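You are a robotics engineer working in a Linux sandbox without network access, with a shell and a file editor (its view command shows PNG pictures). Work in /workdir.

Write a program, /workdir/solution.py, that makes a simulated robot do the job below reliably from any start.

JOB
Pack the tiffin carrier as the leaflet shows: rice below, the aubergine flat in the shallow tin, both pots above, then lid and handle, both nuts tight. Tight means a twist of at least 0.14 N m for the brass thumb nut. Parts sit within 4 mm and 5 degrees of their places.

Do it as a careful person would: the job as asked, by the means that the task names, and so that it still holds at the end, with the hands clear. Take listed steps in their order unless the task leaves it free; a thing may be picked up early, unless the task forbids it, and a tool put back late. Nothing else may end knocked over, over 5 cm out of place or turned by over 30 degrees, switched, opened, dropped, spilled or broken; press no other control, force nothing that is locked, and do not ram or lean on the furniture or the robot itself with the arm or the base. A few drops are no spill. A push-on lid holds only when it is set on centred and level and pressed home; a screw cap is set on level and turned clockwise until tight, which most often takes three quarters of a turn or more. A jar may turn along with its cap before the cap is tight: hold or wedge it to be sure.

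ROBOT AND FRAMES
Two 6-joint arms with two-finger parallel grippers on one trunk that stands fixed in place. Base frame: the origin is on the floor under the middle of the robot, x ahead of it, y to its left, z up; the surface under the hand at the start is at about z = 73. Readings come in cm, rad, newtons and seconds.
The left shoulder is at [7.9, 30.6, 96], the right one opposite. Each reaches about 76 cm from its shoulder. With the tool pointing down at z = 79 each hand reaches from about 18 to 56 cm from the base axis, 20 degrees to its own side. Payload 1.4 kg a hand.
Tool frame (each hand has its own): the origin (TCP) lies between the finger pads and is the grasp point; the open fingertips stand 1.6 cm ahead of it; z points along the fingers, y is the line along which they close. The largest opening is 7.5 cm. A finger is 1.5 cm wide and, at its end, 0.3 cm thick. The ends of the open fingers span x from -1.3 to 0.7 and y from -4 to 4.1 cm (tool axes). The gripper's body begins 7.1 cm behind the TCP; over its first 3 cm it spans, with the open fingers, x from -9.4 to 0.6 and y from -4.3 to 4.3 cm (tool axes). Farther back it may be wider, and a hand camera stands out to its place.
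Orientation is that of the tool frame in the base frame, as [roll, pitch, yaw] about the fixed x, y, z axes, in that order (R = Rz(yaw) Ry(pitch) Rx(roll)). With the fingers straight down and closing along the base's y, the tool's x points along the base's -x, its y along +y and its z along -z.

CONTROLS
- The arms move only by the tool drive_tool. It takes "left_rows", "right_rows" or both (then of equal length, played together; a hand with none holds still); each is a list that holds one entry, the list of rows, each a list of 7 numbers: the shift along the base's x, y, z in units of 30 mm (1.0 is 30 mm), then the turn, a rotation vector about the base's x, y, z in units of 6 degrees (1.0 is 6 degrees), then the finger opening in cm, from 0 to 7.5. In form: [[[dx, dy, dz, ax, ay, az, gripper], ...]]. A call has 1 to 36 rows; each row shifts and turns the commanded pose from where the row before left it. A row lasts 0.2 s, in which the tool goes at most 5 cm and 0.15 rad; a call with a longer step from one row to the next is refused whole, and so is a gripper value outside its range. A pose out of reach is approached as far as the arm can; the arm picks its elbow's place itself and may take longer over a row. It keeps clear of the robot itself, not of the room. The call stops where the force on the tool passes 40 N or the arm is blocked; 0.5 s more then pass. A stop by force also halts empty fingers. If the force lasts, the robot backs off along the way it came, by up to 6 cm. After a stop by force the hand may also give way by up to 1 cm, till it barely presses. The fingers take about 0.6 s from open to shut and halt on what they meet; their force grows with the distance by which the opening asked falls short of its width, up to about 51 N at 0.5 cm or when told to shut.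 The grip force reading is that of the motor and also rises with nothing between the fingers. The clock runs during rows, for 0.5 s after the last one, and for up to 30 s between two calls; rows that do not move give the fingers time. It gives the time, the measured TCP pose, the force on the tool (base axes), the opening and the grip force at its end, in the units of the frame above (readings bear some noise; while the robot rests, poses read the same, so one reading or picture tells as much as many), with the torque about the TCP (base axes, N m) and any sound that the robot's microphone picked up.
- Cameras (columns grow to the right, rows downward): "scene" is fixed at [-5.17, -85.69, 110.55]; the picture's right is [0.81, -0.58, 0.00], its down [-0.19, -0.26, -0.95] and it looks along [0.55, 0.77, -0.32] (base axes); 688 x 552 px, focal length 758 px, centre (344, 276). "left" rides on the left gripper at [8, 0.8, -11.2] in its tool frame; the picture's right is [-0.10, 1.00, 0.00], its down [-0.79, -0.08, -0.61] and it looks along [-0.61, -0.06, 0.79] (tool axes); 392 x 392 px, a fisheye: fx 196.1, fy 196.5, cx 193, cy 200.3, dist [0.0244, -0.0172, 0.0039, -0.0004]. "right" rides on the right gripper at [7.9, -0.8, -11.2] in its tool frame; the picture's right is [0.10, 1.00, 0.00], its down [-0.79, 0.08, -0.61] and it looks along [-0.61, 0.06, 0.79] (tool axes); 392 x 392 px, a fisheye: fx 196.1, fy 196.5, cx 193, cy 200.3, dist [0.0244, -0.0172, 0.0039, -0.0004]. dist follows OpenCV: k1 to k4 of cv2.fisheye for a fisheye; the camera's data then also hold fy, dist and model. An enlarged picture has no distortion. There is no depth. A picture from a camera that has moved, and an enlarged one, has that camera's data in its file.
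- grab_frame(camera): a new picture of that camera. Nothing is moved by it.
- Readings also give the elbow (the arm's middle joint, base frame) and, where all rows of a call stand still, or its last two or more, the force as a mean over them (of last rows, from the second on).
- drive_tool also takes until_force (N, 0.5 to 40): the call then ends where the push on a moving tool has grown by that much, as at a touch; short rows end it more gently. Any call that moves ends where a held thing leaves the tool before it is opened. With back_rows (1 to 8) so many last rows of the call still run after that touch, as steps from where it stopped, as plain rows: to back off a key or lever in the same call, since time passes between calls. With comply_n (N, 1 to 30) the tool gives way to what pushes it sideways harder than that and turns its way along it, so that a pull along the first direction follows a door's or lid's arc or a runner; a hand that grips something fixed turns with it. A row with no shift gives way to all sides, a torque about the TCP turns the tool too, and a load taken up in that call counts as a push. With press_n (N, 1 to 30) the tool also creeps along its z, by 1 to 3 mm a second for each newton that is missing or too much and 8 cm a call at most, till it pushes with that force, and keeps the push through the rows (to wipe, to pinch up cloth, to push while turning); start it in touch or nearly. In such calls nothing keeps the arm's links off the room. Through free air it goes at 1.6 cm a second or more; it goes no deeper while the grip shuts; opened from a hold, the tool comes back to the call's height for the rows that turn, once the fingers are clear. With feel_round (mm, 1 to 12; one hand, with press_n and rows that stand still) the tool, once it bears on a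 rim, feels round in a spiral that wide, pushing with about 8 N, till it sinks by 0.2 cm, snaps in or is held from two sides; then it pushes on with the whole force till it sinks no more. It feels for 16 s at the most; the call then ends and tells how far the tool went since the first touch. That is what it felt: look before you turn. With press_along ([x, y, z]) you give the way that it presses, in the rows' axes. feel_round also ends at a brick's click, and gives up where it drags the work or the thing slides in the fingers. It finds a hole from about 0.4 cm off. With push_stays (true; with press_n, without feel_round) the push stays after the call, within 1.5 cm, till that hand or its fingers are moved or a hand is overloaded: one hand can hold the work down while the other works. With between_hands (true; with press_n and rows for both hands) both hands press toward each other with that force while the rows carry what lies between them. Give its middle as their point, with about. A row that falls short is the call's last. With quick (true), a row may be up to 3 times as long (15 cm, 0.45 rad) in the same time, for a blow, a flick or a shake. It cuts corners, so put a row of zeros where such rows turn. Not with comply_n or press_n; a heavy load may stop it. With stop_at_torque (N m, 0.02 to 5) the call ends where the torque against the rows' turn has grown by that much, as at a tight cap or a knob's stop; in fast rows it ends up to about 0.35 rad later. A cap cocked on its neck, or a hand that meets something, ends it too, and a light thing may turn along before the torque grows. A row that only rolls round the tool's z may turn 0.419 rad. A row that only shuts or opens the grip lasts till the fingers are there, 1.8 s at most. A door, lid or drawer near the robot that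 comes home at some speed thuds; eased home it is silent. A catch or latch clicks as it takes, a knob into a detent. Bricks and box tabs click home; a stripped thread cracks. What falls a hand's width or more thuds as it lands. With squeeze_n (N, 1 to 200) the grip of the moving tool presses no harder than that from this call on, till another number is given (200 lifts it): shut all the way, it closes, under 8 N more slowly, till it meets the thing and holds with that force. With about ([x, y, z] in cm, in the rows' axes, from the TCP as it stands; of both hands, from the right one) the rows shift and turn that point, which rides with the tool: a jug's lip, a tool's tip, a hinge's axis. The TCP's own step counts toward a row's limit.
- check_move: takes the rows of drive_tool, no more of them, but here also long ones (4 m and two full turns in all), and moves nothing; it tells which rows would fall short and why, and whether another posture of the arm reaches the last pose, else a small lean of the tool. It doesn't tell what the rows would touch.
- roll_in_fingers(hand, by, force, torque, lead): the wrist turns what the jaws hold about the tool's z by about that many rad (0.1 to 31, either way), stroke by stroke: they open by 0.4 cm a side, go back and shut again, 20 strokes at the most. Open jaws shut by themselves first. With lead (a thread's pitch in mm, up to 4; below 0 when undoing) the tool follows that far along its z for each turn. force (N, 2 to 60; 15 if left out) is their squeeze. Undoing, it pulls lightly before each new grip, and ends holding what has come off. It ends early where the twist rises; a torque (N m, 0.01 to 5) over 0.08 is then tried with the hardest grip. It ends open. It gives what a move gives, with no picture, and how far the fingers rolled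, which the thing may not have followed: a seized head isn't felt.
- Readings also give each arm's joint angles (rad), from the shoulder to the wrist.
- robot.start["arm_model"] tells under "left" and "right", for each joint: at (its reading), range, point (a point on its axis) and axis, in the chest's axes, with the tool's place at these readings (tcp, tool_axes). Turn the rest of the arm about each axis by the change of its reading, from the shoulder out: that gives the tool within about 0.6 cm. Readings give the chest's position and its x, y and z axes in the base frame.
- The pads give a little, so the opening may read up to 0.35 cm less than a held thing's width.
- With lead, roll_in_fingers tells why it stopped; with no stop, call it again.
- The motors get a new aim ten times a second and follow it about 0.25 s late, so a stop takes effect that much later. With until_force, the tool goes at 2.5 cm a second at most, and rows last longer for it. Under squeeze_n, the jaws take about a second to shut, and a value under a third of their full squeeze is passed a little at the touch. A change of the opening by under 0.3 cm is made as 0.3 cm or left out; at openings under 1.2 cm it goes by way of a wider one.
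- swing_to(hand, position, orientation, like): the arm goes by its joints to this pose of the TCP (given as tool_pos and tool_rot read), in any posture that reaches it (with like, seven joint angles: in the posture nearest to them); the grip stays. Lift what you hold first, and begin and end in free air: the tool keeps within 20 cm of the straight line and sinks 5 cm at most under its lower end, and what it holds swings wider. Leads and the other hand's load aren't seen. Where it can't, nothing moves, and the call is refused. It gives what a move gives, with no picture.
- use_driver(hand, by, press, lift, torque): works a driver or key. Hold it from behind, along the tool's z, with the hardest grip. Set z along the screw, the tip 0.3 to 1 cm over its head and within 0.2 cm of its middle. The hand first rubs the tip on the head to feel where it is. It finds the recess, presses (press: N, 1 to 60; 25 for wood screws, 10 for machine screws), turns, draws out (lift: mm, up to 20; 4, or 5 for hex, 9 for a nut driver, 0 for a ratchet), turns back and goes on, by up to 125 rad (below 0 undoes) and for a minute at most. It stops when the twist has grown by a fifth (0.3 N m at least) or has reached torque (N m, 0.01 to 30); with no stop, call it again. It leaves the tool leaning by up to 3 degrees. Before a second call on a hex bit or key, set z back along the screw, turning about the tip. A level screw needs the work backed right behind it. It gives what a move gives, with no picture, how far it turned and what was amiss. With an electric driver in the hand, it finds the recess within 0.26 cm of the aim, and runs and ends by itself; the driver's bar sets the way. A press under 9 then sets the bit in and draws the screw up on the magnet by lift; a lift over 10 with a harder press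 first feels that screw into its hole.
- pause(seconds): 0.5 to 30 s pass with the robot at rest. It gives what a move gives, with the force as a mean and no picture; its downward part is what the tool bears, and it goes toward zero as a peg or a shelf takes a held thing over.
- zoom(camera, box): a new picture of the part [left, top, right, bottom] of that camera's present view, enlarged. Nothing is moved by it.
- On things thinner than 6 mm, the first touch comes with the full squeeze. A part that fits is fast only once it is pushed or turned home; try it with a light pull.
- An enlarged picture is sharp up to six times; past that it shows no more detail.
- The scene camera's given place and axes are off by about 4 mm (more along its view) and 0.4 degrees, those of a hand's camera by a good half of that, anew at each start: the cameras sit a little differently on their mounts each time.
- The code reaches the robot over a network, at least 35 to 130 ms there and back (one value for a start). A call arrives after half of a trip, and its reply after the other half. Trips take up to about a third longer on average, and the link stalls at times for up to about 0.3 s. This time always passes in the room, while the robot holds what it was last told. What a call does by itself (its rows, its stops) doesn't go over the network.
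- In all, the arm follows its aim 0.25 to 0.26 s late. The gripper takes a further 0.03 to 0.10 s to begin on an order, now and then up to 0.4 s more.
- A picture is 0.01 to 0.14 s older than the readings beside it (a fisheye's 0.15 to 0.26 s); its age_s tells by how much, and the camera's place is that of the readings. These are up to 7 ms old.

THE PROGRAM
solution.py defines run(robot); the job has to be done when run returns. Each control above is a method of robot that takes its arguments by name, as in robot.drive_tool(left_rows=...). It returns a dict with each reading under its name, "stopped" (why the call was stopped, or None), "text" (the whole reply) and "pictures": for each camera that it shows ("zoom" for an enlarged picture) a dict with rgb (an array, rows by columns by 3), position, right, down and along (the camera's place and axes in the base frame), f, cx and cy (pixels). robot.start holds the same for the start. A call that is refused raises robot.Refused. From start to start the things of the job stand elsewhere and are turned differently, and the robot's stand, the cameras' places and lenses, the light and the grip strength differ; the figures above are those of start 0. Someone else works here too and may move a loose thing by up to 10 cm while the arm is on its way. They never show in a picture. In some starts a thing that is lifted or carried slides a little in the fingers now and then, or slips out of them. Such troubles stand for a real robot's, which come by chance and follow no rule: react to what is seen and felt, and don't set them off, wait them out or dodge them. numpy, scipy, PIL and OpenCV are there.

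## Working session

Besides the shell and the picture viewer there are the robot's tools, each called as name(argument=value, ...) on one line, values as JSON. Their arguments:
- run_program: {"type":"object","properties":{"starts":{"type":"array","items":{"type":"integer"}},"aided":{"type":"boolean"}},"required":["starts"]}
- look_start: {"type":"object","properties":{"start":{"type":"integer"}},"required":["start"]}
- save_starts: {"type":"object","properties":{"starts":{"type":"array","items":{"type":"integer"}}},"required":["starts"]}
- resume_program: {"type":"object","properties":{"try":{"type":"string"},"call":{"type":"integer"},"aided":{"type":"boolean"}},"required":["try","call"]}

Start 0 reads:
t: 0.0
left_tool_pos: [29.94, 39.06, 96.1]
left_tool_rot: [3.136, -0.01, -3.131]
left_contact_force: [0.9, 0.6, 0.4]
left_wrist_torque: [0.01, 0.02, 0.0]
left_grip_width: 7.5
left_grip_force: 0.1
left_joint angles: [-0.307, 0.108, 0.0, 1.789, 1.253, 1.578, -0.297]
left_elbow: [10.62, 31.49, 122.21]
right_tool_pos: [31.48, -23.89, 96.35]
right_tool_rot: [3.135, 0.005, -3.133]
right_contact_force: [-0.8, 0.4, 0.5]
right_wrist_torque: [0.0, 0.02, -0.02]
right_grip_width: 7.5
right_grip_force: 0.0
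right_joint angles: [0.199, 0.12, 0.0, 1.763, 1.251, 1.566, 0.19]
right_elbow: [11.1, -29.0, 122.21]
chest position: [-0.02, -0.01, 96.01]
chest axes: [[1.0, 0.0, 0.0], [0.0, 1.0, 0.0], [0.0, 0.0, 1.0]]
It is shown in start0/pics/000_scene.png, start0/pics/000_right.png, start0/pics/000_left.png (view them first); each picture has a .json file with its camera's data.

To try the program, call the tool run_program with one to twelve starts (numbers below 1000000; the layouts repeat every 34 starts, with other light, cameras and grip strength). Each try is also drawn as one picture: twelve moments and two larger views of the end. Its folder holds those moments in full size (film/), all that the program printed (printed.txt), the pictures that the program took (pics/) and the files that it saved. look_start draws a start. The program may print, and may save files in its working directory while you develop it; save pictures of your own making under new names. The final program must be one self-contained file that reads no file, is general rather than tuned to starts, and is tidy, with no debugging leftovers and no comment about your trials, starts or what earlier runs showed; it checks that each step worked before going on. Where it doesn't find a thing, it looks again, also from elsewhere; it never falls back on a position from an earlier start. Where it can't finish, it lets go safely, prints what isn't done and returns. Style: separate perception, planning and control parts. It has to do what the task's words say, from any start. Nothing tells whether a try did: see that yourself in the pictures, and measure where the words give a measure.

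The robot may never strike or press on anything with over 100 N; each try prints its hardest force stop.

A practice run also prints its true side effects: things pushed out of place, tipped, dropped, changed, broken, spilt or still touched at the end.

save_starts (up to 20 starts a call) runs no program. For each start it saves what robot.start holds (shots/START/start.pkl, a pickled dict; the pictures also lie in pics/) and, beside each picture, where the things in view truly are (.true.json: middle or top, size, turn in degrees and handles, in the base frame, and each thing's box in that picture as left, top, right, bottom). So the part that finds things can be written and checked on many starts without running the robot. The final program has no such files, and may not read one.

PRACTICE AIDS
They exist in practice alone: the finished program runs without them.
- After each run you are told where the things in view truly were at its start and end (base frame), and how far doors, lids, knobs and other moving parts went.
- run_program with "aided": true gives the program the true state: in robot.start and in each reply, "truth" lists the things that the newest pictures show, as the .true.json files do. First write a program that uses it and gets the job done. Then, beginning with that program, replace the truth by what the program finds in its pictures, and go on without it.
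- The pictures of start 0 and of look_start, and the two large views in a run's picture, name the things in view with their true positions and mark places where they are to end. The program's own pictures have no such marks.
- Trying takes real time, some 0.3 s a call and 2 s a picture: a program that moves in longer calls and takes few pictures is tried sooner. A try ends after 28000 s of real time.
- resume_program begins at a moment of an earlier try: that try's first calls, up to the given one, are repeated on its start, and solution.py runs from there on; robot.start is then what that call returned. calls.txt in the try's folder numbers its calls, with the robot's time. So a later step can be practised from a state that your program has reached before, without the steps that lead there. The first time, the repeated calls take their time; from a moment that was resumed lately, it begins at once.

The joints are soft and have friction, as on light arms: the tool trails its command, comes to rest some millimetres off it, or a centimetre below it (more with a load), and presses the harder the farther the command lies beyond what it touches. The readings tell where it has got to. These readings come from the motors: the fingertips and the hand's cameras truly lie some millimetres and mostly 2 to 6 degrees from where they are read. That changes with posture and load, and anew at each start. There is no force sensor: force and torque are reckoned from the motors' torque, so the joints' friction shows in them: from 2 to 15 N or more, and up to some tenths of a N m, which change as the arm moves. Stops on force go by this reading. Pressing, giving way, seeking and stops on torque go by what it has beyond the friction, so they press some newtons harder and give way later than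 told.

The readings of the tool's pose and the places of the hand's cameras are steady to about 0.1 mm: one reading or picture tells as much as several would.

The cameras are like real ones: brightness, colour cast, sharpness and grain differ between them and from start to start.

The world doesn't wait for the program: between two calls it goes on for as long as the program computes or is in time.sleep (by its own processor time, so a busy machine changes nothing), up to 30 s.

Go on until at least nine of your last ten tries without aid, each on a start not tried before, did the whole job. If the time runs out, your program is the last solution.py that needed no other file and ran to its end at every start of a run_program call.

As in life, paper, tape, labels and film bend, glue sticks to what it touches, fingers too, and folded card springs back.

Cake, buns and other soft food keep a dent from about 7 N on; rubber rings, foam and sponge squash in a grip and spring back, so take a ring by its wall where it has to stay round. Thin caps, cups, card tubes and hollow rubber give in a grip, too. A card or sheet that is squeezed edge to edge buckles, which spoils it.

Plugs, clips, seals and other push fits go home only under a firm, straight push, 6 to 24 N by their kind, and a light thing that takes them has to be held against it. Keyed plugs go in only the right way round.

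```bash
cd /workdir && ls -laR . | head -50 && cat start0/pics/*.json; nproc; python3 -c "import cv2, numpy, scipy; print(cv2.__version__, numpy.__version__, scipy.__version__)"
```

```text
.:
total 16
drwxr-xr-x  4 agent agent 4096 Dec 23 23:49 .
drwxr-xr-x 22 root  root  4096 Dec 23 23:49 ..
drwxr-xr-x  2 agent agent 4096 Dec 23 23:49 pics
drwxr-xr-x  3 agent agent 4096 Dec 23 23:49 start0

./pics:
total 8
drwxr-xr-x 2 agent agent 4096 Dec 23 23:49 .
drwxr-xr-x 4 agent agent 4096 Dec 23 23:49 ..

./start0:
total 12
drwxr-xr-x 3 agent agent 4096 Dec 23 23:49 .
drwxr-xr-x 4 agent agent 4096 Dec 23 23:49 ..
drwxr-xr-x 2 agent agent 4096 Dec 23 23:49 pics

./start0/pics:
total 1060
drwxr-xr-x 2 agent agent   4096 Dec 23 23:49 .
drwxr-xr-x 3 agent agent   4096 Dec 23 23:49 ..
-rw-r--r-- 1 agent agent    273 Jan  1  1970 000_left.json
-rw-r--r-- 1 agent agent 211446 Jan  1  1970 000_left.png
-rw-r--r-- 1 agent agent    273 Jan  1  1970 000_right.json
-rw-r--r-- 1 agent agent 228393 Jan  1  1970 000_right.png
-rw-r--r-- 1 agent agent    195 Jan  1  1970 000_scene.json
-rw-r--r-- 1 agent agent 620825 Jan  1  1970 000_scene.png
{"position": [22.05, 39.7, 107.31], "right": [0.0878, 0.9961, 0.0037], "down": [0.7938, -0.0723, 0.6038], "along": [0.6017, -0.0501, -0.7971], "f": 196.1, "cx": 193.0, "cy": 200.3, "fy": 196.5, "dist": [0.0244, -0.0172, 0.0039, -0.0004], "model": "fisheye", "age_s": 0.213}{"position": [23.47, -24.81, 107.48], "right": [-0.1048, 0.9945, 0.0062], "down": [0.7823, 0.0786, 0.618], "along": [0.6141, 0.0696, -0.7862], "f": 196.1, "cx": 193.0, "cy": 200.3, "fy": 196.5, "dist": [0.0244, -0.0172, 0.0039, -0.0004], "model": "fisheye", "age_s": 0.191}{"position": [-5.17, -85.69, 110.55], "right": [0.8111, -0.5849, 0.0], "down": [-0.1882, -0.261, -0.9468], "along":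 [0.5538, 0.7679, -0.3218], "f": 758.3, "cx": 344.0, "cy": 276.0, "age_s": 0.07}2
4.12.0 2.3.5 1.16.1
```

View /workdir/start0/pics/000_scene.png

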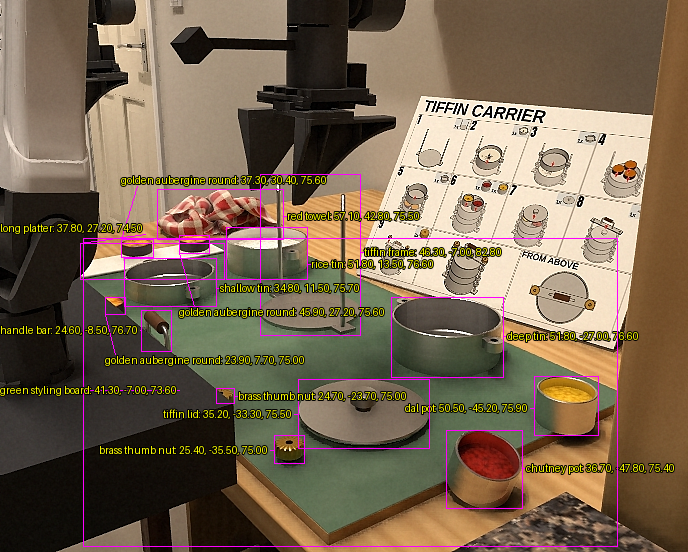

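View /workdir/start0/pics/000_right.png

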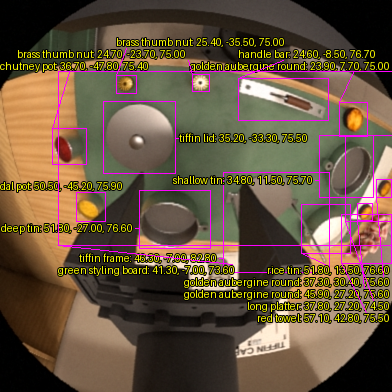

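View /workdir/start0/pics/000_left.png

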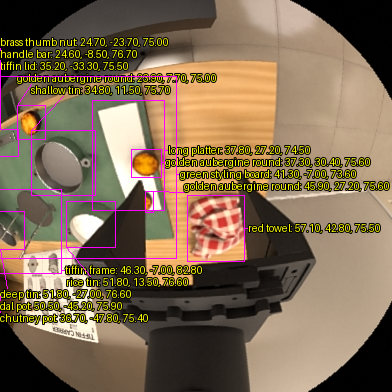

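save_starts(starts=[0,1,2,3,4,5,6,7,8,9,10,11,12,13,14,15,16,17,18,19])

```text
shots/0: start.pkl, pics/000_scene.true.json, pics/000_right.true.json, pics/000_left.true.json
shots/1: start.pkl, pics/000_scene.true.json, pics/000_right.true.json, pics/000_left.true.json
shots/2: start.pkl, pics/000_scene.true.json, pics/000_right.true.json, pics/000_left.true.json
shots/3: start.pkl, pics/000_scene.true.json, pics/000_right.true.json, pics/000_left.true.json
shots/4: start.pkl, pics/000_scene.true.json, pics/000_right.true.json, pics/000_left.true.json
shots/5: start.pkl, pics/000_scene.true.json, pics/000_right.true.json, pics/000_left.true.json
shots/6: start.pkl, pics/000_scene.true.json, pics/000_right.true.json, pics/000_left.true.json
shots/7: start.pkl, pics/000_scene.true.json, pics/000_right.true.json, pics/000_left.true.json
shots/8: start.pkl, pics/000_scene.true.json, pics/000_right.true.json, pics/000_left.true.json
shots/9: start.pkl, pics/000_scene.true.json, pics/000_right.true.json, pics/000_left.true.json
shots/10: start.pkl, pics/000_scene.true.json, pics/000_right.true.json, pics/000_left.true.json
shots/11: start.pkl, pics/000_scene.true.json, pics/000_right.true.json, pics/000_left.true.json
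shots/12: start.pkl, pics/000_scene.true.json, pics/000_right.true.json, pics/000_left.true.json
shots/13: start.pkl, pics/000_scene.true.json, pics/000_right.true.json, pics/000_left.true.json
shots/14: start.pkl, pics/000_scene.true.json, pics/000_right.true.json, pics/000_left.true.json
shots/15: start.pkl, pics/000_scene.true.json, pics/000_right.true.json, pics/000_left.true.json
shots/16: start.pkl, pics/000_scene.true.json, pics/000_right.true.json, pics/000_left.true.json
shots/17: start.pkl, pics/000_scene.true.json, pics/000_right.true.json, pics/000_left.true.json
shots/18: start.pkl, pics/000_scene.true.json, pics/000_right.true.json, pics/000_left.true.json
shots/19: start.pkl, pics/000_scene.true.json, pics/000_right.true.json, pics/000_left.true.json
```

```bash
cd /workdir && ls -R shots | head -40; for f in shots/0/pics/*.true.json; do echo $f; cat $f; echo; done
```

```text
shots:
0
1
10
11
12
13
14
15
16
17
18
19
2
3
4
5
6
7
8
9

shots/0:
pics
start.pkl

shots/0/pics:
000_left.json
000_left.png
000_left.true.json
000_right.json
000_right.png
000_right.true.json
000_scene.json
000_scene.png
000_scene.true.json

shots/1:
pics
start.pkl
shots/0/pics/000_left.true.json
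{"time_s": 0.0, "things": [{"name": "tiffin frame", "centre": [46.3, -7.0, 82.8], "size": [17.2, 13.2, 17.2], "yaw": -90.0, "tilt": 0, "foot_top_z": [74.2, 91.4], "box": [-14, 189, 61, 273]}, {"name": "rice tin", "centre": [51.8, 13.5, 76.6], "size": [16.7, 12.5, 4.8], "yaw": -90.0, "tilt": 0, "foot_top_z": [74.2, 79.0], "box": [66, 201, 115, 247]}, {"name": "shallow tin", "centre": [34.8, 11.5, 75.7], "size": [16.7, 12.5, 3.0], "yaw": -90.0, "tilt": 0, "foot_top_z": [74.2, 77.2], "box": [31, 130, 95, 195]}, {"name": "deep tin", "centre": [51.8, -27.0, 76.6], "size": [16.7, 12.5, 4.8], "yaw": -90.0, "tilt": 0, "foot_top_z": [74.2, 79.0], "box": [-10, 211, 24, 249]}, {"name": "golden aubergine round", "centre": [37.3, 30.4, 75.6], "size": [4.9, 4.9, 1.7], "yaw": 106.0, "tilt": 0, "foot_top_z": [74.8, 76.5], "box": [131, 149, 161, 177]}, {"name": "golden aubergine round", "centre": [23.9, 7.7, 75.0], "size": [4.9, 4.9, 1.7], "yaw": -149.0, "tilt": 0, "foot_top_z": [74.2, 75.9], "box": [17, 105, 45, 139]}, {"name": "golden aubergine round", "centre": [45.9, 27.2, 75.6], "size": [4.9, 4.9, 1.7], "yaw": 110.0, "tilt": 0, "foot_top_z": [74.8, 76.5], "box": [145, 191, 153, 212]}, {"name": "dal pot", "centre": [50.5, -45.2, 75.9], "size": [5.6, 5.6, 3.4], "yaw": -111.0, "tilt": 0, "foot_top_z": [74.2, 77.6], "box": [-22, 217, -8, 235]}, {"name": "chutney pot", "centre": [36.7, -47.8, 75.4], "size": [5.6, 5.6, 3.4], "yaw": -48.0, "tilt": 18, "foot_top_z": [72.6, 78.2], "box": [-32, 195, -29, 205]}, {"name": "tiffin lid", "centre": [35.2, -33.3, 75.5], "size": [12.7, 12.7, 2.7], "yaw": 0.0, "tilt": 0, "foot_top_z": [74.2, 76.9], "box": [-32, 170, -11, 205]}, {"name": "handle bar", "centre": [24.6, -8.5, 76.7], "size": [17.2, 2.4, 5.0], "yaw": 87.0, "tilt": 0, "foot_top_z": [74.2,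 79.1], "box": [-21, 129, 18, 156]}, {"name": "brass thumb nut", "centre": [24.7, -23.7, 75.0], "size": [2.6, 2.6, 1.6], "yaw": 75.0, "tilt": 0, "foot_top_z": [74.2, 75.8], "box": [-30, 152, -23, 163]}, {"name": "brass thumb nut", "centre": [25.4, -35.5, 75.0], "size": [2.6, 2.6, 1.6], "yaw": 18.0, "tilt": 0, "foot_top_z": [74.2, 75.8]}, {"name": "long platter", "centre": [37.8, 27.2, 74.5], "size": [7.4, 23.5, 0.6], "yaw": -90.0, "tilt": 0, "foot_top_z": [74.2, 74.8], "box": [92, 100, 164, 210]}, {"name": "green styling board", "centre": [41.3, -7.0, 73.6], "size": [78.0, 38.0, 1.2], "yaw": -90.0, "tilt": 0, "foot_top_z": [73.0, 74.2], "box": [-30, 76, 176, 258]}, {"name": "red towel", "centre": [57.1, 42.8, 75.5], "corners": [[48.4, 38.8, 74.3], [68.8, 36.9, 73.1], [65.0, 48.8, 73.5], [48.8, 48.5, 73.5]], "top_z": 80.6, "own_corners": [[66.4, 35.6, 73.1], [55.7, 44.8, 73.1], [52.1, 36.2, 73.1], [65.2, 47.2, 73.1]], "lies_open": 0.21, "box": [187, 195, 244, 261]}]}
shots/0/pics/000_right.true.json
{"time_s": 0.0, "things": [{"name": "tiffin frame", "centre": [46.3, -7.0, 82.8], "size": [17.2, 13.2, 17.2], "yaw": -90.0, "tilt": 0, "foot_top_z": [74.2, 91.4], "box": [223, 172, 329, 272]}, {"name": "rice tin", "centre": [51.8, 13.5, 76.6], "size": [16.7, 12.5, 4.8], "yaw": -90.0, "tilt": 0, "foot_top_z": [74.2, 79.0], "box": [301, 204, 350, 253]}, {"name": "shallow tin", "centre": [34.8, 11.5, 75.7], "size": [16.7, 12.5, 3.0], "yaw": -90.0, "tilt": 0, "foot_top_z": [74.2, 77.2], "box": [319, 135, 373, 197]}, {"name": "deep tin", "centre": [51.8, -27.0, 76.6], "size": [16.7, 12.5, 4.8], "yaw": -90.0, "tilt": 0, "foot_top_z": [74.2, 79.0], "box": [139, 190, 210, 248]}, {"name": "golden aubergine round", "centre": [37.3, 30.4, 75.6], "size": [4.9, 4.9, 1.7], "yaw": 106.0, "tilt":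 0, "foot_top_z": [74.8, 76.5], "box": [376, 179, 391, 197]}, {"name": "golden aubergine round", "centre": [23.9, 7.7, 75.0], "size": [4.9, 4.9, 1.7], "yaw": -149.0, "tilt": 0, "foot_top_z": [74.2, 75.9], "box": [339, 102, 367, 136]}, {"name": "golden aubergine round", "centre": [45.9, 27.2, 75.6], "size": [4.9, 4.9, 1.7], "yaw": 110.0, "tilt": 0, "foot_top_z": [74.8, 76.5], "box": [357, 203, 372, 220]}, {"name": "dal pot", "centre": [50.5, -45.2, 75.9], "size": [5.6, 5.6, 3.4], "yaw": -111.0, "tilt": 0, "foot_top_z": [74.2, 77.6], "box": [76, 192, 105, 221]}, {"name": "chutney pot", "centre": [36.7, -47.8, 75.4], "size": [5.6, 5.6, 3.4], "yaw": -48.0, "tilt": 18, "foot_top_z": [72.6, 78.2], "box": [52, 128, 86, 164]}, {"name": "tiffin lid", "centre": [35.2, -33.3, 75.5], "size": [12.7, 12.7, 2.7], "yaw": 0.0, "tilt": 0, "foot_top_z": [74.2, 76.9], "box": [103, 101, 175, 173]}, {"name": "handle bar", "centre": [24.6, -8.5, 76.7], "size": [17.2, 2.4, 5.0], "yaw": 87.0, "tilt": 0, "foot_top_z": [74.2, 79.1], "box": [238, 78, 328, 120]}, {"name": "brass thumb nut", "centre": [24.7, -23.7, 75.0], "size": [2.6, 2.6, 1.6], "yaw": 75.0, "tilt": 0, "foot_top_z": [74.2, 75.8], "box": [192, 74, 209, 91]}, {"name": "brass thumb nut", "centre": [25.4, -35.5, 75.0], "size": [2.6, 2.6, 1.6], "yaw": 18.0, "tilt": 0, "foot_top_z": [74.2, 75.8], "box": [116, 75, 136, 93]}, {"name": "long platter", "centre": [37.8, 27.2, 74.5], "size": [7.4, 23.5, 0.6], "yaw": -90.0, "tilt": 0, "foot_top_z": [74.2, 74.8], "box": [345, 135, 401, 221]}, {"name": "green styling board", "centre": [41.3, -7.0, 73.6], "size": [78.0, 38.0, 1.2], "yaw": -90.0, "tilt": 0, "foot_top_z": [73.0, 74.2], "box": [58, 71, 407, 245]}, {"name": "red towel", "centre": [57.1, 42.8, 75.5], "corners": [[48.4, 38.8, 74.3], [68.8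, 36.9, 73.1], [65.0, 48.8, 73.5], [48.8, 48.5, 73.5]], "top_z": 80.6, "own_corners": [[66.4, 35.6, 73.1], [55.7, 44.8, 73.1], [52.1, 36.2, 73.1], [65.2, 47.2, 73.1]], "lies_open": 0.21, "box": [341, 214, 391, 263]}]}
shots/0/pics/000_scene.true.json
{"time_s": 0.0, "things": [{"name": "tiffin frame", "centre": [46.3, -7.0, 82.8], "size": [17.2, 13.2, 17.2], "yaw": -90.0, "tilt": 0, "foot_top_z": [74.2, 91.4], "box": [260, 174, 360, 335]}, {"name": "rice tin", "centre": [51.8, 13.5, 76.6], "size": [16.7, 12.5, 4.8], "yaw": -90.0, "tilt": 0, "foot_top_z": [74.2, 79.0], "box": [226, 227, 307, 279]}, {"name": "shallow tin", "centre": [34.8, 11.5, 75.7], "size": [16.7, 12.5, 3.0], "yaw": -90.0, "tilt": 0, "foot_top_z": [74.2, 77.2], "box": [124, 258, 216, 306]}, {"name": "deep tin", "centre": [51.8, -27.0, 76.6], "size": [16.7, 12.5, 4.8], "yaw": -90.0, "tilt": 0, "foot_top_z": [74.2, 79.0], "box": [391, 297, 503, 377]}, {"name": "golden aubergine round", "centre": [37.3, 30.4, 75.6], "size": [4.9, 4.9, 1.7], "yaw": 106.0, "tilt": 0, "foot_top_z": [74.8, 76.5], "box": [121, 239, 153, 257]}, {"name": "golden aubergine round", "centre": [23.9, 7.7, 75.0], "size": [4.9, 4.9, 1.7], "yaw": -149.0, "tilt": 0, "foot_top_z": [74.2, 75.9], "box": [105, 297, 125, 314]}, {"name": "golden aubergine round", "centre": [45.9, 27.2, 75.6], "size": [4.9, 4.9, 1.7], "yaw": 110.0, "tilt": 0, "foot_top_z": [74.8, 76.5], "box": [179, 235, 209, 253]}, {"name": "dal pot", "centre": [50.5, -45.2, 75.9], "size": [5.6, 5.6, 3.4], "yaw": -111.0, "tilt": 0, "foot_top_z": [74.2, 77.6], "box": [534, 376, 598, 435]}, {"name": "chutney pot", "centre": [36.7, -47.8, 75.4], "size": [5.6, 5.6, 3.4], "yaw": -48.0, "tilt": 18, "foot_top_z": [72.6, 78.2], "box": [446, 430, 522, 508]}, {"name": "tiffin lid", "centre":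 [35.2, -33.3, 75.5], "size": [12.7, 12.7, 2.7], "yaw": 0.0, "tilt": 0, "foot_top_z": [74.2, 76.9], "box": [298, 379, 429, 448]}, {"name": "handle bar", "centre": [24.6, -8.5, 76.7], "size": [17.2, 2.4, 5.0], "yaw": 87.0, "tilt": 0, "foot_top_z": [74.2, 79.1], "box": [141, 310, 171, 351]}, {"name": "brass thumb nut", "centre": [24.7, -23.7, 75.0], "size": [2.6, 2.6, 1.6], "yaw": 75.0, "tilt": 0, "foot_top_z": [74.2, 75.8], "box": [216, 388, 234, 403]}, {"name": "brass thumb nut", "centre": [25.4, -35.5, 75.0], "size": [2.6, 2.6, 1.6], "yaw": 18.0, "tilt": 0, "foot_top_z": [74.2, 75.8], "box": [274, 435, 304, 463]}, {"name": "long platter", "centre": [37.8, 27.2, 74.5], "size": [7.4, 23.5, 0.6], "yaw": -90.0, "tilt": 0, "foot_top_z": [74.2, 74.8], "box": [80, 243, 224, 279]}, {"name": "green styling board", "centre": [41.3, -7.0, 73.6], "size": [78.0, 38.0, 1.2], "yaw": -90.0, "tilt": 0, "foot_top_z": [73.0, 74.2], "box": [83, 238, 617, 546]}, {"name": "red towel", "centre": [57.1, 42.8, 75.5], "corners": [[48.4, 38.8, 74.3], [68.8, 36.9, 73.1], [65.0, 48.8, 73.5], [48.8, 48.5, 73.5]], "top_z": 80.6, "own_corners": [[66.4, 35.6, 73.1], [55.7, 44.8, 73.1], [52.1, 36.2, 73.1], [65.2, 47.2, 73.1]], "lies_open": 0.21, "box": [157, 189, 283, 239]}]}
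```

save_starts(starts=[20,21,22,23,24,25,26,27,28,29,30,31,32,33])

```text
shots/20: start.pkl, pics/000_scene.true.json, pics/000_right.true.json, pics/000_left.true.json
shots/21: start.pkl, pics/000_scene.true.json, pics/000_right.true.json, pics/000_left.true.json
shots/22: start.pkl, pics/000_scene.true.json, pics/000_right.true.json, pics/000_left.true.json
shots/23: start.pkl, pics/000_scene.true.json, pics/000_right.true.json, pics/000_left.true.json
shots/24: start.pkl, pics/000_scene.true.json, pics/000_right.true.json, pics/000_left.true.json
shots/25: start.pkl, pics/000_scene.true.json, pics/000_right.true.json, pics/000_left.true.json
shots/26: start.pkl, pics/000_scene.true.json, pics/000_right.true.json, pics/000_left.true.json
shots/27: start.pkl, pics/000_scene.true.json, pics/000_right.true.json, pics/000_left.true.json
shots/28: start.pkl, pics/000_scene.true.json, pics/000_right.true.json, pics/000_left.true.json
shots/29: start.pkl, pics/000_scene.true.json, pics/000_right.true.json, pics/000_left.true.json
shots/30: start.pkl, pics/000_scene.true.json, pics/000_right.true.json, pics/000_left.true.json
shots/31: start.pkl, pics/000_scene.true.json, pics/000_right.true.json, pics/000_left.true.json
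shots/32: start.pkl, pics/000_scene.true.json, pics/000_right.true.json, pics/000_left.true.json
shots/33: start.pkl, pics/000_scene.true.json, pics/000_right.true.json, pics/000_left.true.json
```

```bash
cd /workdir && mkdir -p tools && cat > tools/summ.py <<'E'
import json,glob,pickle,sys
def things(s):
    T={}
    for c in ['scene','left','right']:
        for t in json.load(open(f'shots/{s}/pics/000_{c}.true.json'))['things']:
            T[(t['name'],tuple(t['centre']))]=t
    return list(T.values())
if __name__=='__main__':
    for s in map(int,sys.argv[1:]):
        st=pickle.load(open(f'shots/{s}/start.pkl','rb'))
        print('---',s,st['left_tool_pos'],st['right_tool_pos'],st['pictures']['scene']['position'],st['pictures']['scene']['f'])
        print('; '.join(f"{t['name'].split()[-2][:5] if t['name'].split()[-1] in ('tin','pot') else t['name'].split()[-1]} {t['centre'][0]},{t['centre'][1]},{t['centre'][2]} y{t.get('yaw')}"+(f" TILT{t['tilt']}" if t.get('tilt') else '') for t in sorted(things(s),key=lambda t:t['name'])))
E
python3 tools/summ.py $(seq 0 19); python3 -c "
import pickle
s=pickle.load(open('shots/0/start.pkl','rb'))
for k,v in s.items():
    if k!='pictures': print(k,':',v)
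print({k:(v if k!='rgb' else v.shape) for k,v in s['pictures']['left'].items()})
"
```

```text
--- 0 [29.94, 39.06, 96.1] [31.48, -23.89, 96.35] [ -5.17 -85.69 110.55] 758.3
nut 24.7,-23.7,75.0 y75.0; nut 25.4,-35.5,75.0 y18.0; chutn 36.7,-47.8,75.4 y-48.0 TILT18; dal 50.5,-45.2,75.9 y-111.0; deep 51.8,-27.0,76.6 y-90.0; round 37.3,30.4,75.6 y106.0; round 23.9,7.7,75.0 y-149.0; round 45.9,27.2,75.6 y110.0; board 41.3,-7.0,73.6 y-90.0; bar 24.6,-8.5,76.7 y87.0; platter 37.8,27.2,74.5 y-90.0; towel 57.1,42.8,75.5 yNone; rice 51.8,13.5,76.6 y-90.0; shall 34.8,11.5,75.7 y-90.0; frame 46.3,-7.0,82.8 y-90.0; lid 35.2,-33.3,75.5 y0.0
--- 1 [25.22, 46.72, 96.14] [26.58, -45.43, 99.38] [ 12.79 126.99 115.55] 758.3
nut 36.8,-24.8,75.0 y-16.0; nut 54.4,-24.6,75.0 y-178.0; chutn 47.9,-25.4,75.9 y-164.0; dal 65.0,-34.8,74.7 y7.0; deep 61.8,-12.0,76.6 y-90.0; cloth 7.9,-77.9,91.1 yNone; round 34.8,45.5,75.5 y-146.0 TILT10; round 47.5,44.8,75.6 y-90.0; round 55.9,42.2,75.6 y110.0; bar 38.2,6.0,76.7 y-123.0; platter 47.8,42.2,74.5 y-90.0; rice 61.8,28.5,76.6 y-90.0; shall 37.3,25.5,75.7 y46.0; frame 56.3,8.0,82.8 y-90.0; lid 44.3,-9.5,75.5 y-90.0
--- 2 [26.35, 7.65, 101.47] [30.81, -13.0, 96.37] [ -3.27 -79.17 118.86] 758.3
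nut 40.1,-30.3,75.0 y-10.0; nut 45.7,-34.2,75.0 y-179.0; chutn 27.2,-35.5,75.9 y-67.0; dal 54.5,-37.5,75.5 y-164.0 TILT19; deep 51.8,-17.0,76.6 y-90.0; round 35.2,36.7,75.6 y117.0; round 23.5,29.4,75.0 y-167.0; round 45.8,37.2,75.6 y110.0; board 41.3,3.0,73.6 y-90.0; bar 25.6,7.9,76.7 y87.0; platter 37.8,37.2,74.5 y-90.0; rice 53.0,22.4,76.6 y89.0; shall 34.8,21.5,75.7 y-90.0; frame 46.3,3.0,82.8 y-90.0; lid 32.1,-16.4,75.5 y-2.0
--- 3 [23.61, 49.23, 101.06] [31.87, -10.28, 96.49] [ -4.05  92.64 113.87] 709.7
nut 38.4,-19.2,75.0 y94.0; nut 42.1,-13.9,75.0 y-70.0; chutn 34.0,-27.1,75.6 y-8.0 TILT23; dal 64.5,-24.5,75.9 y-120.0; deep 56.8,-7.0,76.6 y-90.0; round 30.2,51.2,75.5 y-176.0 TILT11; round 42.8,47.2,75.6 y10.0; round 50.8,47.2,75.6 y110.0; board 46.3,13.0,73.6 y-90.0; bar 35.8,13.0,76.7 y-90.0; platter 42.8,47.2,74.5 y-90.0; rice 56.8,33.5,76.6 y-90.0; shall 39.8,31.5,75.7 y-90.0; frame 50.1,10.1,82.8 y-180.0; lid 39.3,-4.5,75.5 y-90.0
--- 4 [27.27, 44.02, 100.2] [30.25, -14.22, 100.21] [ 19.79  93.04 108.76] 758.3
nut 29.6,-17.5,75.0 y-155.0; nut 30.3,-34.5,75.0 y-6.0; chutn 40.7,-28.4,75.9 y-39.0; dal 63.3,-36.6,75.9 y163.0; deep 56.5,-17.9,76.6 y-91.0; round 28.7,28.6,75.0 y-101.0; round 43.0,36.4,75.6 y9.0; round 51.0,36.4,75.6 y109.0; board 46.2,2.2,73.6 y-91.0; bar 35.7,2.3,76.7 y-91.0; platter 43.0,36.5,74.5 y-91.0; towel 62.1,52.8,75.5 yNone; rice 56.9,22.6,76.6 y-91.0; shall 39.8,20.8,75.7 y-91.0; frame 51.2,2.2,82.8 y-91.0; lid 39.0,-15.2,75.5 y-91.0
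--- 5 [33.69, 21.0, 96.34] [26.96, -44.65, 99.5] [ 16.89  91.22 121.73] 674.4
nut 33.1,-28.6,75.0 y22.0; nut 30.2,-18.7,75.0 y101.0; chutn 41.5,-30.1,75.9 y19.0; dal 62.2,-26.4,75.9 y171.0; deep 56.7,-11.9,76.6 y-89.0; cloth 2.9,-77.9,91.1 yNone; round 29.0,39.5,75.4 y-40.0 TILT9; round 41.7,48.8,74.5 y-95.0 TILT17; round 60.8,43.1,75.0 y-155.0; board 46.0,7.9,73.6 y-89.0; bar 31.7,7.2,76.7 y-64.0; platter 42.1,42.1,74.5 y-89.0; rice 56.3,28.6,76.6 y-89.0; shall 39.3,26.4,75.7 y-89.0; frame 51.0,8.0,82.8 y-89.0; lid 39.2,-9.6,75.5 y-89.0
--- 6 [27.25, 44.15, 101.6] [34.82, -18.67, 96.4] [ -4.04 119.39 116.85] 758.3
nut 35.2,-20.5,75.0 y77.0; nut 43.4,-35.9,75.0 y-75.0; chutn 36.1,-28.5,75.9 y145.0; dal 65.0,-39.3,75.3 y-92.0 TILT15; deep 61.8,-17.8,76.6 y-90.0; round 38.2,34.3,75.6 y-64.0; round 47.2,41.9,74.8 y-130.0 TILT26; round 55.7,36.4,75.6 y110.0; board 51.3,2.2,73.6 y-90.0; bar 33.7,-2.0,76.7 y99.0; platter 47.7,36.4,74.5 y-90.0; rice 61.7,22.7,76.6 y-90.0; shall 43.4,20.1,75.7 y176.0; frame 56.3,2.2,82.8 y-90.0; lid 44.3,-15.3,75.5 y-90.0
--- 7 [29.0, 16.88, 98.64] [31.38, -11.78, 98.83] [ 24.56  92.72 118.31] 702.8
nut 31.5,-29.2,75.0 y-125.0; nut 44.1,-21.6,75.0 y-82.0; chutn 43.1,-29.8,75.9 y-36.0; dal 61.7,-27.6,75.9 y-40.0; deep 55.7,-12.7,76.6 y-90.0; round 37.1,41.3,75.6 y0.0; round 27.9,33.4,75.0 y-84.0; round 50.2,41.6,75.6 y110.0; board 45.3,7.4,73.6 y-90.0; bar 34.1,5.4,76.7 y-27.0; platter 42.1,41.6,74.5 y-90.0; rice 56.0,27.8,76.6 y-90.0; shall 39.0,26.0,75.7 y-90.0; frame 55.5,7.4,82.8 y80.0; lid 34.2,-14.3,75.5 y-89.0
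--- 8 [27.37, 44.11, 96.17] [30.0, -14.77, 98.69] [ -7.79 -70.1  124.92] 703.2
nut 39.2,-33.3,74.3 y11.0 TILT90; nut 27.8,-29.4,75.0 y-40.0; chutn 35.9,-23.9,75.9 y-46.0; dal 53.5,-31.8,75.7 y-85.0 TILT28; deep 51.8,-12.0,76.6 y-90.0; round 25.7,42.1,75.6 y-54.0 TILT14; round 37.8,42.1,75.6 y10.0; round 57.9,10.7,75.0 y-170.0; board 41.3,8.0,73.6 y-90.0; bar 25.3,15.9,76.7 y-87.0; platter 37.8,42.2,74.5 y-90.0; towel 57.1,57.8,75.5 yNone; rice 51.8,28.5,76.6 y-90.0; shall 34.8,26.5,75.7 y-90.0; frame 46.3,8.0,82.8 y-90.0; lid 32.1,-10.0,75.5 y5.0
--- 9 [27.45, 1.16, 96.39] [30.59, -25.04, 96.32] [-17.49 -78.07 127.18] 675.9
nut 30.8,-45.5,75.0 y-37.0; nut 26.0,-41.3,75.0 y-103.0; chutn 40.3,-42.8,75.9 y-23.0; dal 51.5,-47.1,75.5 y-74.0 TILT21; deep 50.4,-26.8,76.6 y-90.0; round 22.5,9.6,75.0 y-81.0; round 31.6,30.5,75.6 y-110.0; round 47.5,26.9,75.6 y112.0; board 40.1,-6.7,73.6 y-90.0; bar 30.0,-9.2,76.7 y-49.0; platter 36.8,27.5,74.5 y-90.0; rice 50.7,13.7,76.6 y-90.0; shall 33.7,11.8,75.7 y-90.0; frame 45.1,-6.8,82.8 y-90.0; lid 33.0,-24.2,75.5 y-90.0
--- 10 [27.05, 44.06, 96.12] [29.54, -15.67, 101.4] [ -5.41 -74.68 125.15] 720.8
nut 47.4,-14.8,75.0 y-69.0; nut 33.3,-34.9,75.0 y-152.0; chutn 53.0,-34.5,75.9 y67.0; dal 61.0,-37.0,75.6 y176.0 TILT24; deep 56.8,-17.0,76.6 y-90.0; round 32.5,34.2,75.6 y5.0; round 41.9,42.2,75.1 y103.0 TILT34; round 56.8,36.8,75.4 y153.0 TILT8; board 46.3,3.0,73.6 y-90.0; bar 35.8,3.0,76.7 y-90.0; platter 42.8,37.2,74.5 y-90.0; towel 62.1,52.8,75.5 yNone; rice 56.8,23.5,76.6 y-90.0; shall 39.8,21.5,75.7 y-90.0; frame 51.3,3.0,82.8 y-90.0; lid 34.1,-15.9,75.5 y4.0
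--- 11 [33.69, 21.01, 96.33] [32.02, -9.49, 96.4] [-11.66  84.72 109.37] 636.0
nut 30.1,-22.4,75.0 y4.0; nut 29.4,-12.4,75.0 y-156.0; chutn 39.9,-23.4,75.9 y-127.0; dal 59.9,-27.6,75.5 y-42.0 TILT19; deep 56.8,-7.0,76.6 y-90.0; round 29.3,46.0,75.4 y133.0 TILT9; round 42.7,49.5,75.6 y-48.0; round 59.2,47.3,75.0 y121.0; board 46.3,13.0,73.6 y-90.0; bar 35.8,13.0,76.7 y-90.0; platter 42.8,47.2,74.5 y-90.0; rice 56.8,33.5,76.6 y-90.0; shall 36.9,31.3,75.7 y-163.0; frame 51.3,13.0,82.8 y-90.0; lid 39.3,-4.5,75.5 y-90.0
--- 12 [26.0, 45.9, 100.0] [30.9, -12.57, 96.38] [-13.65 113.62 124.31] 758.3
nut 52.5,-37.8,73.8 y-153.0; nut 28.9,-13.1,75.0 y-116.0; chutn 39.6,-36.8,75.7 y42.0 TILT27; dal 64.2,-33.5,75.9 y49.0; deep 56.8,-17.0,76.6 y-90.0; round 34.7,41.8,75.3 y-173.0 TILT29; round 43.0,42.2,75.1 y-7.0 TILT35; round 50.8,37.2,75.6 y110.0; board 46.3,3.0,73.6 y-90.0; bar 29.0,16.6,76.7 y-90.0; platter 42.8,37.2,74.5 y-90.0; towel 62.1,52.8,75.5 yNone; rice 56.8,23.5,76.6 y-90.0; shall 39.8,21.5,75.7 y-90.0; frame 51.3,3.0,82.8 y-90.0; lid 39.3,-14.5,75.5 y-90.0
--- 13 [28.98, 41.18, 96.06] [31.52, -23.85, 96.44] [-33.12 155.35 118.25] 758.3
nut 40.0,-21.9,75.0 y22.0; nut 26.5,-33.4,75.0 y35.0; chutn 35.0,-40.2,75.9 y28.0; dal 57.6,-44.0,75.5 y-131.0 TILT22; deep 52.0,-23.8,76.6 y-90.0; round 23.4,31.5,75.3 y-27.0 TILT9; round 37.5,30.2,75.6 y10.0; round 45.6,30.3,75.6 y110.0; board 41.3,-3.9,73.6 y-90.0; bar 24.7,13.9,76.7 y97.0; platter 37.5,30.2,74.5 y-90.0; towel 57.1,47.8,75.5 yNone; rice 51.6,16.7,76.6 y-90.0; shall 34.6,14.5,75.7 y-90.0; frame 45.8,-5.7,82.8 y179.0; lid 27.7,-17.3,75.5 y163.0
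--- 14 [25.48, 9.73, 102.48] [30.81, -12.89, 96.36] [ 11.46  95.6  111.09] 691.3
nut 38.3,-27.0,75.0 y-172.0; nut 41.7,-32.9,74.0 y113.0 TILT27; chutn 19.7,-29.8,75.9 y-174.0; dal 45.5,-22.1,75.9 y-78.0; deep 46.1,-9.3,76.6 y180.0; round 30.5,47.4,74.7 y-35.0 TILT22; round 19.0,32.6,75.0 y0.0; round 48.1,40.1,75.0 y-88.0; board 36.1,7.1,73.6 y-89.0; bar 25.6,7.0,76.7 y-89.0; platter 32.1,41.3,74.5 y-89.0; rice 46.3,27.8,76.6 y-89.0; shall 29.3,25.5,75.7 y-89.0; frame 41.1,7.2,82.8 y-89.0; lid 29.3,-10.5,75.5 y-89.0
--- 15 [31.28, 24.12, 96.44] [26.96, -4.07, 96.52] [ 12.58 101.02 121.45] 682.6
nut 34.8,-25.1,74.0 y76.0 TILT38; nut 32.7,-18.6,75.0 y87.0; chutn 41.9,-20.0,75.9 y-132.0; dal 57.7,-29.9,74.7 y15.0; deep 56.7,-6.6,76.6 y80.0; round 38.8,54.8,74.9 y58.0 TILT28; round 47.1,49.1,75.6 y109.0; round 55.2,49.8,75.4 y23.0 TILT8; board 44.8,15.2,73.6 y-90.0; bar 37.9,15.4,76.7 y93.0; platter 41.4,49.4,74.5 y-90.0; rice 55.3,35.7,76.6 y-90.0; shall 33.9,34.4,75.7 y156.0; frame 52.5,16.1,82.8 y-90.0; lid 37.7,-2.3,75.5 y-90.0
--- 16 [26.61, 6.09, 100.02] [28.88, -16.82, 99.41] [  6.78  80.46 121.55] 619.7
nut 25.5,-34.3,75.0 y-95.0; nut 35.9,-38.4,75.0 y106.0; chutn 43.7,-39.8,75.9 y157.0; dal 55.7,-35.8,75.9 y103.0; deep 51.8,-22.0,76.6 y-90.0; round 28.7,38.1,74.8 y-126.0 TILT24; round 29.1,29.5,75.6 y59.0; round 51.7,30.6,75.4 y92.0 TILT8; board 41.3,-2.0,73.6 y-90.0; bar 26.1,-2.9,76.7 y86.0; platter 37.8,32.2,74.5 y-90.0; rice 51.8,18.5,76.6 y-90.0; shall 34.8,16.5,75.7 y-90.0; frame 52.4,-2.4,82.8 y94.0; lid 34.3,-19.5,75.5 y-90.0
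--- 17 [27.51, 43.64, 96.23] [35.41, -17.55, 96.39] [-35.89  99.18 136.29] 758.3
nut 28.5,-29.5,75.0 y109.0; nut 47.1,-37.0,74.1 y162.0 TILT41; chutn 39.2,-36.9,75.6 y-60.0 TILT26; dal 61.3,-31.2,75.6 y-151.0 TILT24; deep 51.8,-17.0,76.6 y-90.0; round 27.9,40.2,75.6 y-135.0; round 36.1,37.0,75.6 y-64.0; round 45.9,37.2,75.6 y110.0; board 41.3,3.0,73.6 y-90.0; bar 32.7,1.7,76.7 y105.0; platter 37.8,37.2,74.5 y-90.0; towel 57.1,52.8,75.5 yNone; rice 51.8,23.5,76.6 y-90.0; shall 32.9,23.4,75.7 y13.0; frame 46.3,3.0,82.8 y-90.0; lid 28.7,-19.3,75.5 y-82.0
--- 18 [29.34, 40.36, 96.03] [34.42, -24.36, 98.49] [ 20.89 -38.02 214.9 ] 758.3
nut 44.3,-42.6,75.0 y-50.0; nut 38.5,-42.4,75.0 y101.0; chutn 51.8,-40.5,75.9 y-90.0; dal 59.8,-47.1,75.6 y-175.0 TILT23; deep 61.8,-27.0,76.6 y-90.0; round 36.9,33.9,74.5 y-46.0 TILT17; round 44.2,32.2,75.1 y92.0 TILT35; round 55.9,27.2,75.6 y110.0; board 51.3,-7.0,73.6 y-90.0; bar 41.7,-6.7,76.7 y-117.0; platter 47.8,27.2,74.5 y-90.0; towel 67.1,42.8,75.5 yNone; rice 61.8,13.5,76.6 y-90.0; shall 44.8,11.5,75.7 y-90.0; frame 56.3,-7.0,82.8 y-90.0; lid 42.9,-26.4,75.5 y47.0
--- 19 [29.9, 39.42, 96.47] [30.6, -25.12, 100.24] [ 16.84  21.42 180.55] 597.9
nut 26.1,-33.8,75.0 y-120.0; nut 30.4,-42.7,75.0 y2.0; chutn 38.1,-46.9,75.6 y-179.0 TILT25; dal 60.3,-40.9,75.9 y-104.0; deep 52.0,-26.8,76.6 y-90.0; round 25.3,25.5,75.5 y94.0 TILT12; round 37.9,32.8,74.9 y-23.0 TILT26; round 45.7,27.3,75.6 y110.0; board 41.4,-6.9,73.6 y-90.0; bar 25.1,0.5,76.7 y-92.0; platter 37.6,27.3,74.5 y-90.0; towel 57.1,42.8,75.5 yNone; rice 51.7,13.7,76.6 y-90.0; shall 34.7,11.6,75.7 y-90.0; frame 46.4,-6.9,82.8 y-90.0; lid 34.5,-24.5,75.5 y-90.0
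stopped : None
text : t: 0.0
left_tool_pos: [29.94, 39.06, 96.1]
left_tool_rot: [3.136, -0.01, -3.131]
left_contact_force: [0.9, 0.6, 0.4]
left_wrist_torque: [0.01, 0.02, 0.0]
left_grip_width: 7.5
left_grip_force: 0.1
left_joint angles: [-0.307, 0.108, 0.0, 1.789, 1.253, 1.578, -0.297]
left_elbow: [10.62, 31.49, 122.21]
right_tool_pos: [31.48, -23.89, 96.35]
right_tool_rot: [3.135, 0.005, -3.133]
right_contact_force: [-0.8, 0.4, 0.5]
right_wrist_torque: [0.0, 0.02, -0.02]
right_grip_width: 7.5
right_grip_force: 0.0
right_joint angles: [0.199, 0.12, 0.0, 1.763, 1.251, 1.566, 0.19]
right_elbow: [11.1, -29.0, 122.21]
chest position: [-0.02, -0.01, 96.01]
chest axes: [[1.0, 0.0, 0.0], [0.0, 1.0, 0.0], [0.0, 0.0, 1.0]]
t : 0.0
left_tool_pos : [29.94, 39.06, 96.1]
left_tool_rot : [3.136, -0.01, -3.131]
left_contact_force : [0.9, 0.6, 0.4]
left_wrist_torque : [0.01, 0.02, 0.0]
left_grip_width : 7.5
left_grip_force : 0.1
left_joint angles : [-0.307, 0.108, 0.0, 1.789, 1.253, 1.578, -0.297]
left_elbow : [10.62, 31.49, 122.21]
right_tool_pos : [31.48, -23.89, 96.35]
right_tool_rot : [3.135, 0.005, -3.133]
right_contact_force : [-0.8, 0.4, 0.5]
right_wrist_torque : [0.0, 0.02, -0.02]
right_grip_width : 7.5
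right_grip_force : 0.0
right_joint angles : [0.199, 0.12, 0.0, 1.763, 1.251, 1.566, 0.19]
right_elbow : [11.1, -29.0, 122.21]
chest position : [-0.02, -0.01, 96.01]
chest axes : [[1.0, 0.0, 0.0], [0.0, 1.0, 0.0], [0.0, 0.0, 1.0]]
arm_model : {'left': {'at': [-0.30648, 0.10891, 0.0, 1.78896, 1.25315, 1.57865, -0.29583], 'range': [[-2.58309, 3.01942], [-1.53589, 2.05949], [0.0, 0.0], [0.03491, 3.05433], [-1.53589, 1.53589], [0.03491, 3.10669], [-2.05949, 2.05949]], 'point': [[6.0, 30.0, -4.09], [7.91, 30.6, 0.0], [7.91, 30.6, 0.0], [10.64, 31.47, 26.24], [34.6, 39.05, 24.06], [38.3, 40.22, 16.62], [34.49, 39.05, 13.13]], 'axis': [[0.0, 0.0, -1.0], [-0.3017, 0.9534, 0.0], [0.0, 0.0, 0.0], [-0.3017, 0.9534, 0.0], [-0.3017, 0.9534, 0.0], [0.9534, 0.3017, -0.0094], [0.0113, -0.0046, 0.9999]], 'slides': [False, False, False, False, False, False, False], 'tcp': [29.95, 39.06, 0.08], 'tool_axes': [[-0.9999, -0.0106, 0.0112], [-0.0106, 0.9999, 0.0047], [-0.0113, 0.0046, -0.9999]]}, 'right': {'at': [0.19897, 0.1206, 0.0, 1.76208, 1.2521, 1.56486, 0.19059], 'range': [[-2.58309, 3.01942], [-1.53589, 2.05949], [0.0, 0.0], [0.03491, 3.05433], [-1.53589, 1.53589], [0.03491, 3.10669], [-2.05949, 2.05949]], 'point': [[6.0, -30.0, -4.09], [7.96, -29.6, 0.0], [7.96, -29.6, 0.0], [11.07, -28.97, 26.21], [35.74, -24.0, 24.4], [39.66, -23.21, 17.03], [35.81, -23.97, 13.47]], 'axis': [[0.0, 0.0, 1.0], [-0.1976, 0.9803, 0.0], [0.0, 0.0, 0.0], [-0.1976, 0.9803, 0.0], [-0.1976, 0.9803, 0.0], [-0.9803, -0.1976, -0.0069], [0.0056, 0.0072, -1.0]], 'slides': [False, False, False, False, False, False, False], 'tcp': [31.48, -23.91, 0.35], 'tool_axes': [[-1.0, -0.0084, -0.0057], [-0.0084, 0.9999, 0.0072], [0.0056, 0.0072, -1.0]]}}
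{'position': array([ 22.05,  39.7 , 107.31]), 'right': array([0.0878, 0.9961, 0.0037]), 'down': array([ 0.7938, -0.0723,  0.6038]), 'along': array([ 0.6017, -0.0501, -0.7971]), 'f': 196.1, 'cx': 193.0, 'cy': 200.3, 'fy': 196.5, 'dist': array([ 0.0244, -0.0172,  0.0039, -0.0004]), 'model': 'fisheye', 'age_s': 0.213, 'rgb': (392, 392, 3)}
```

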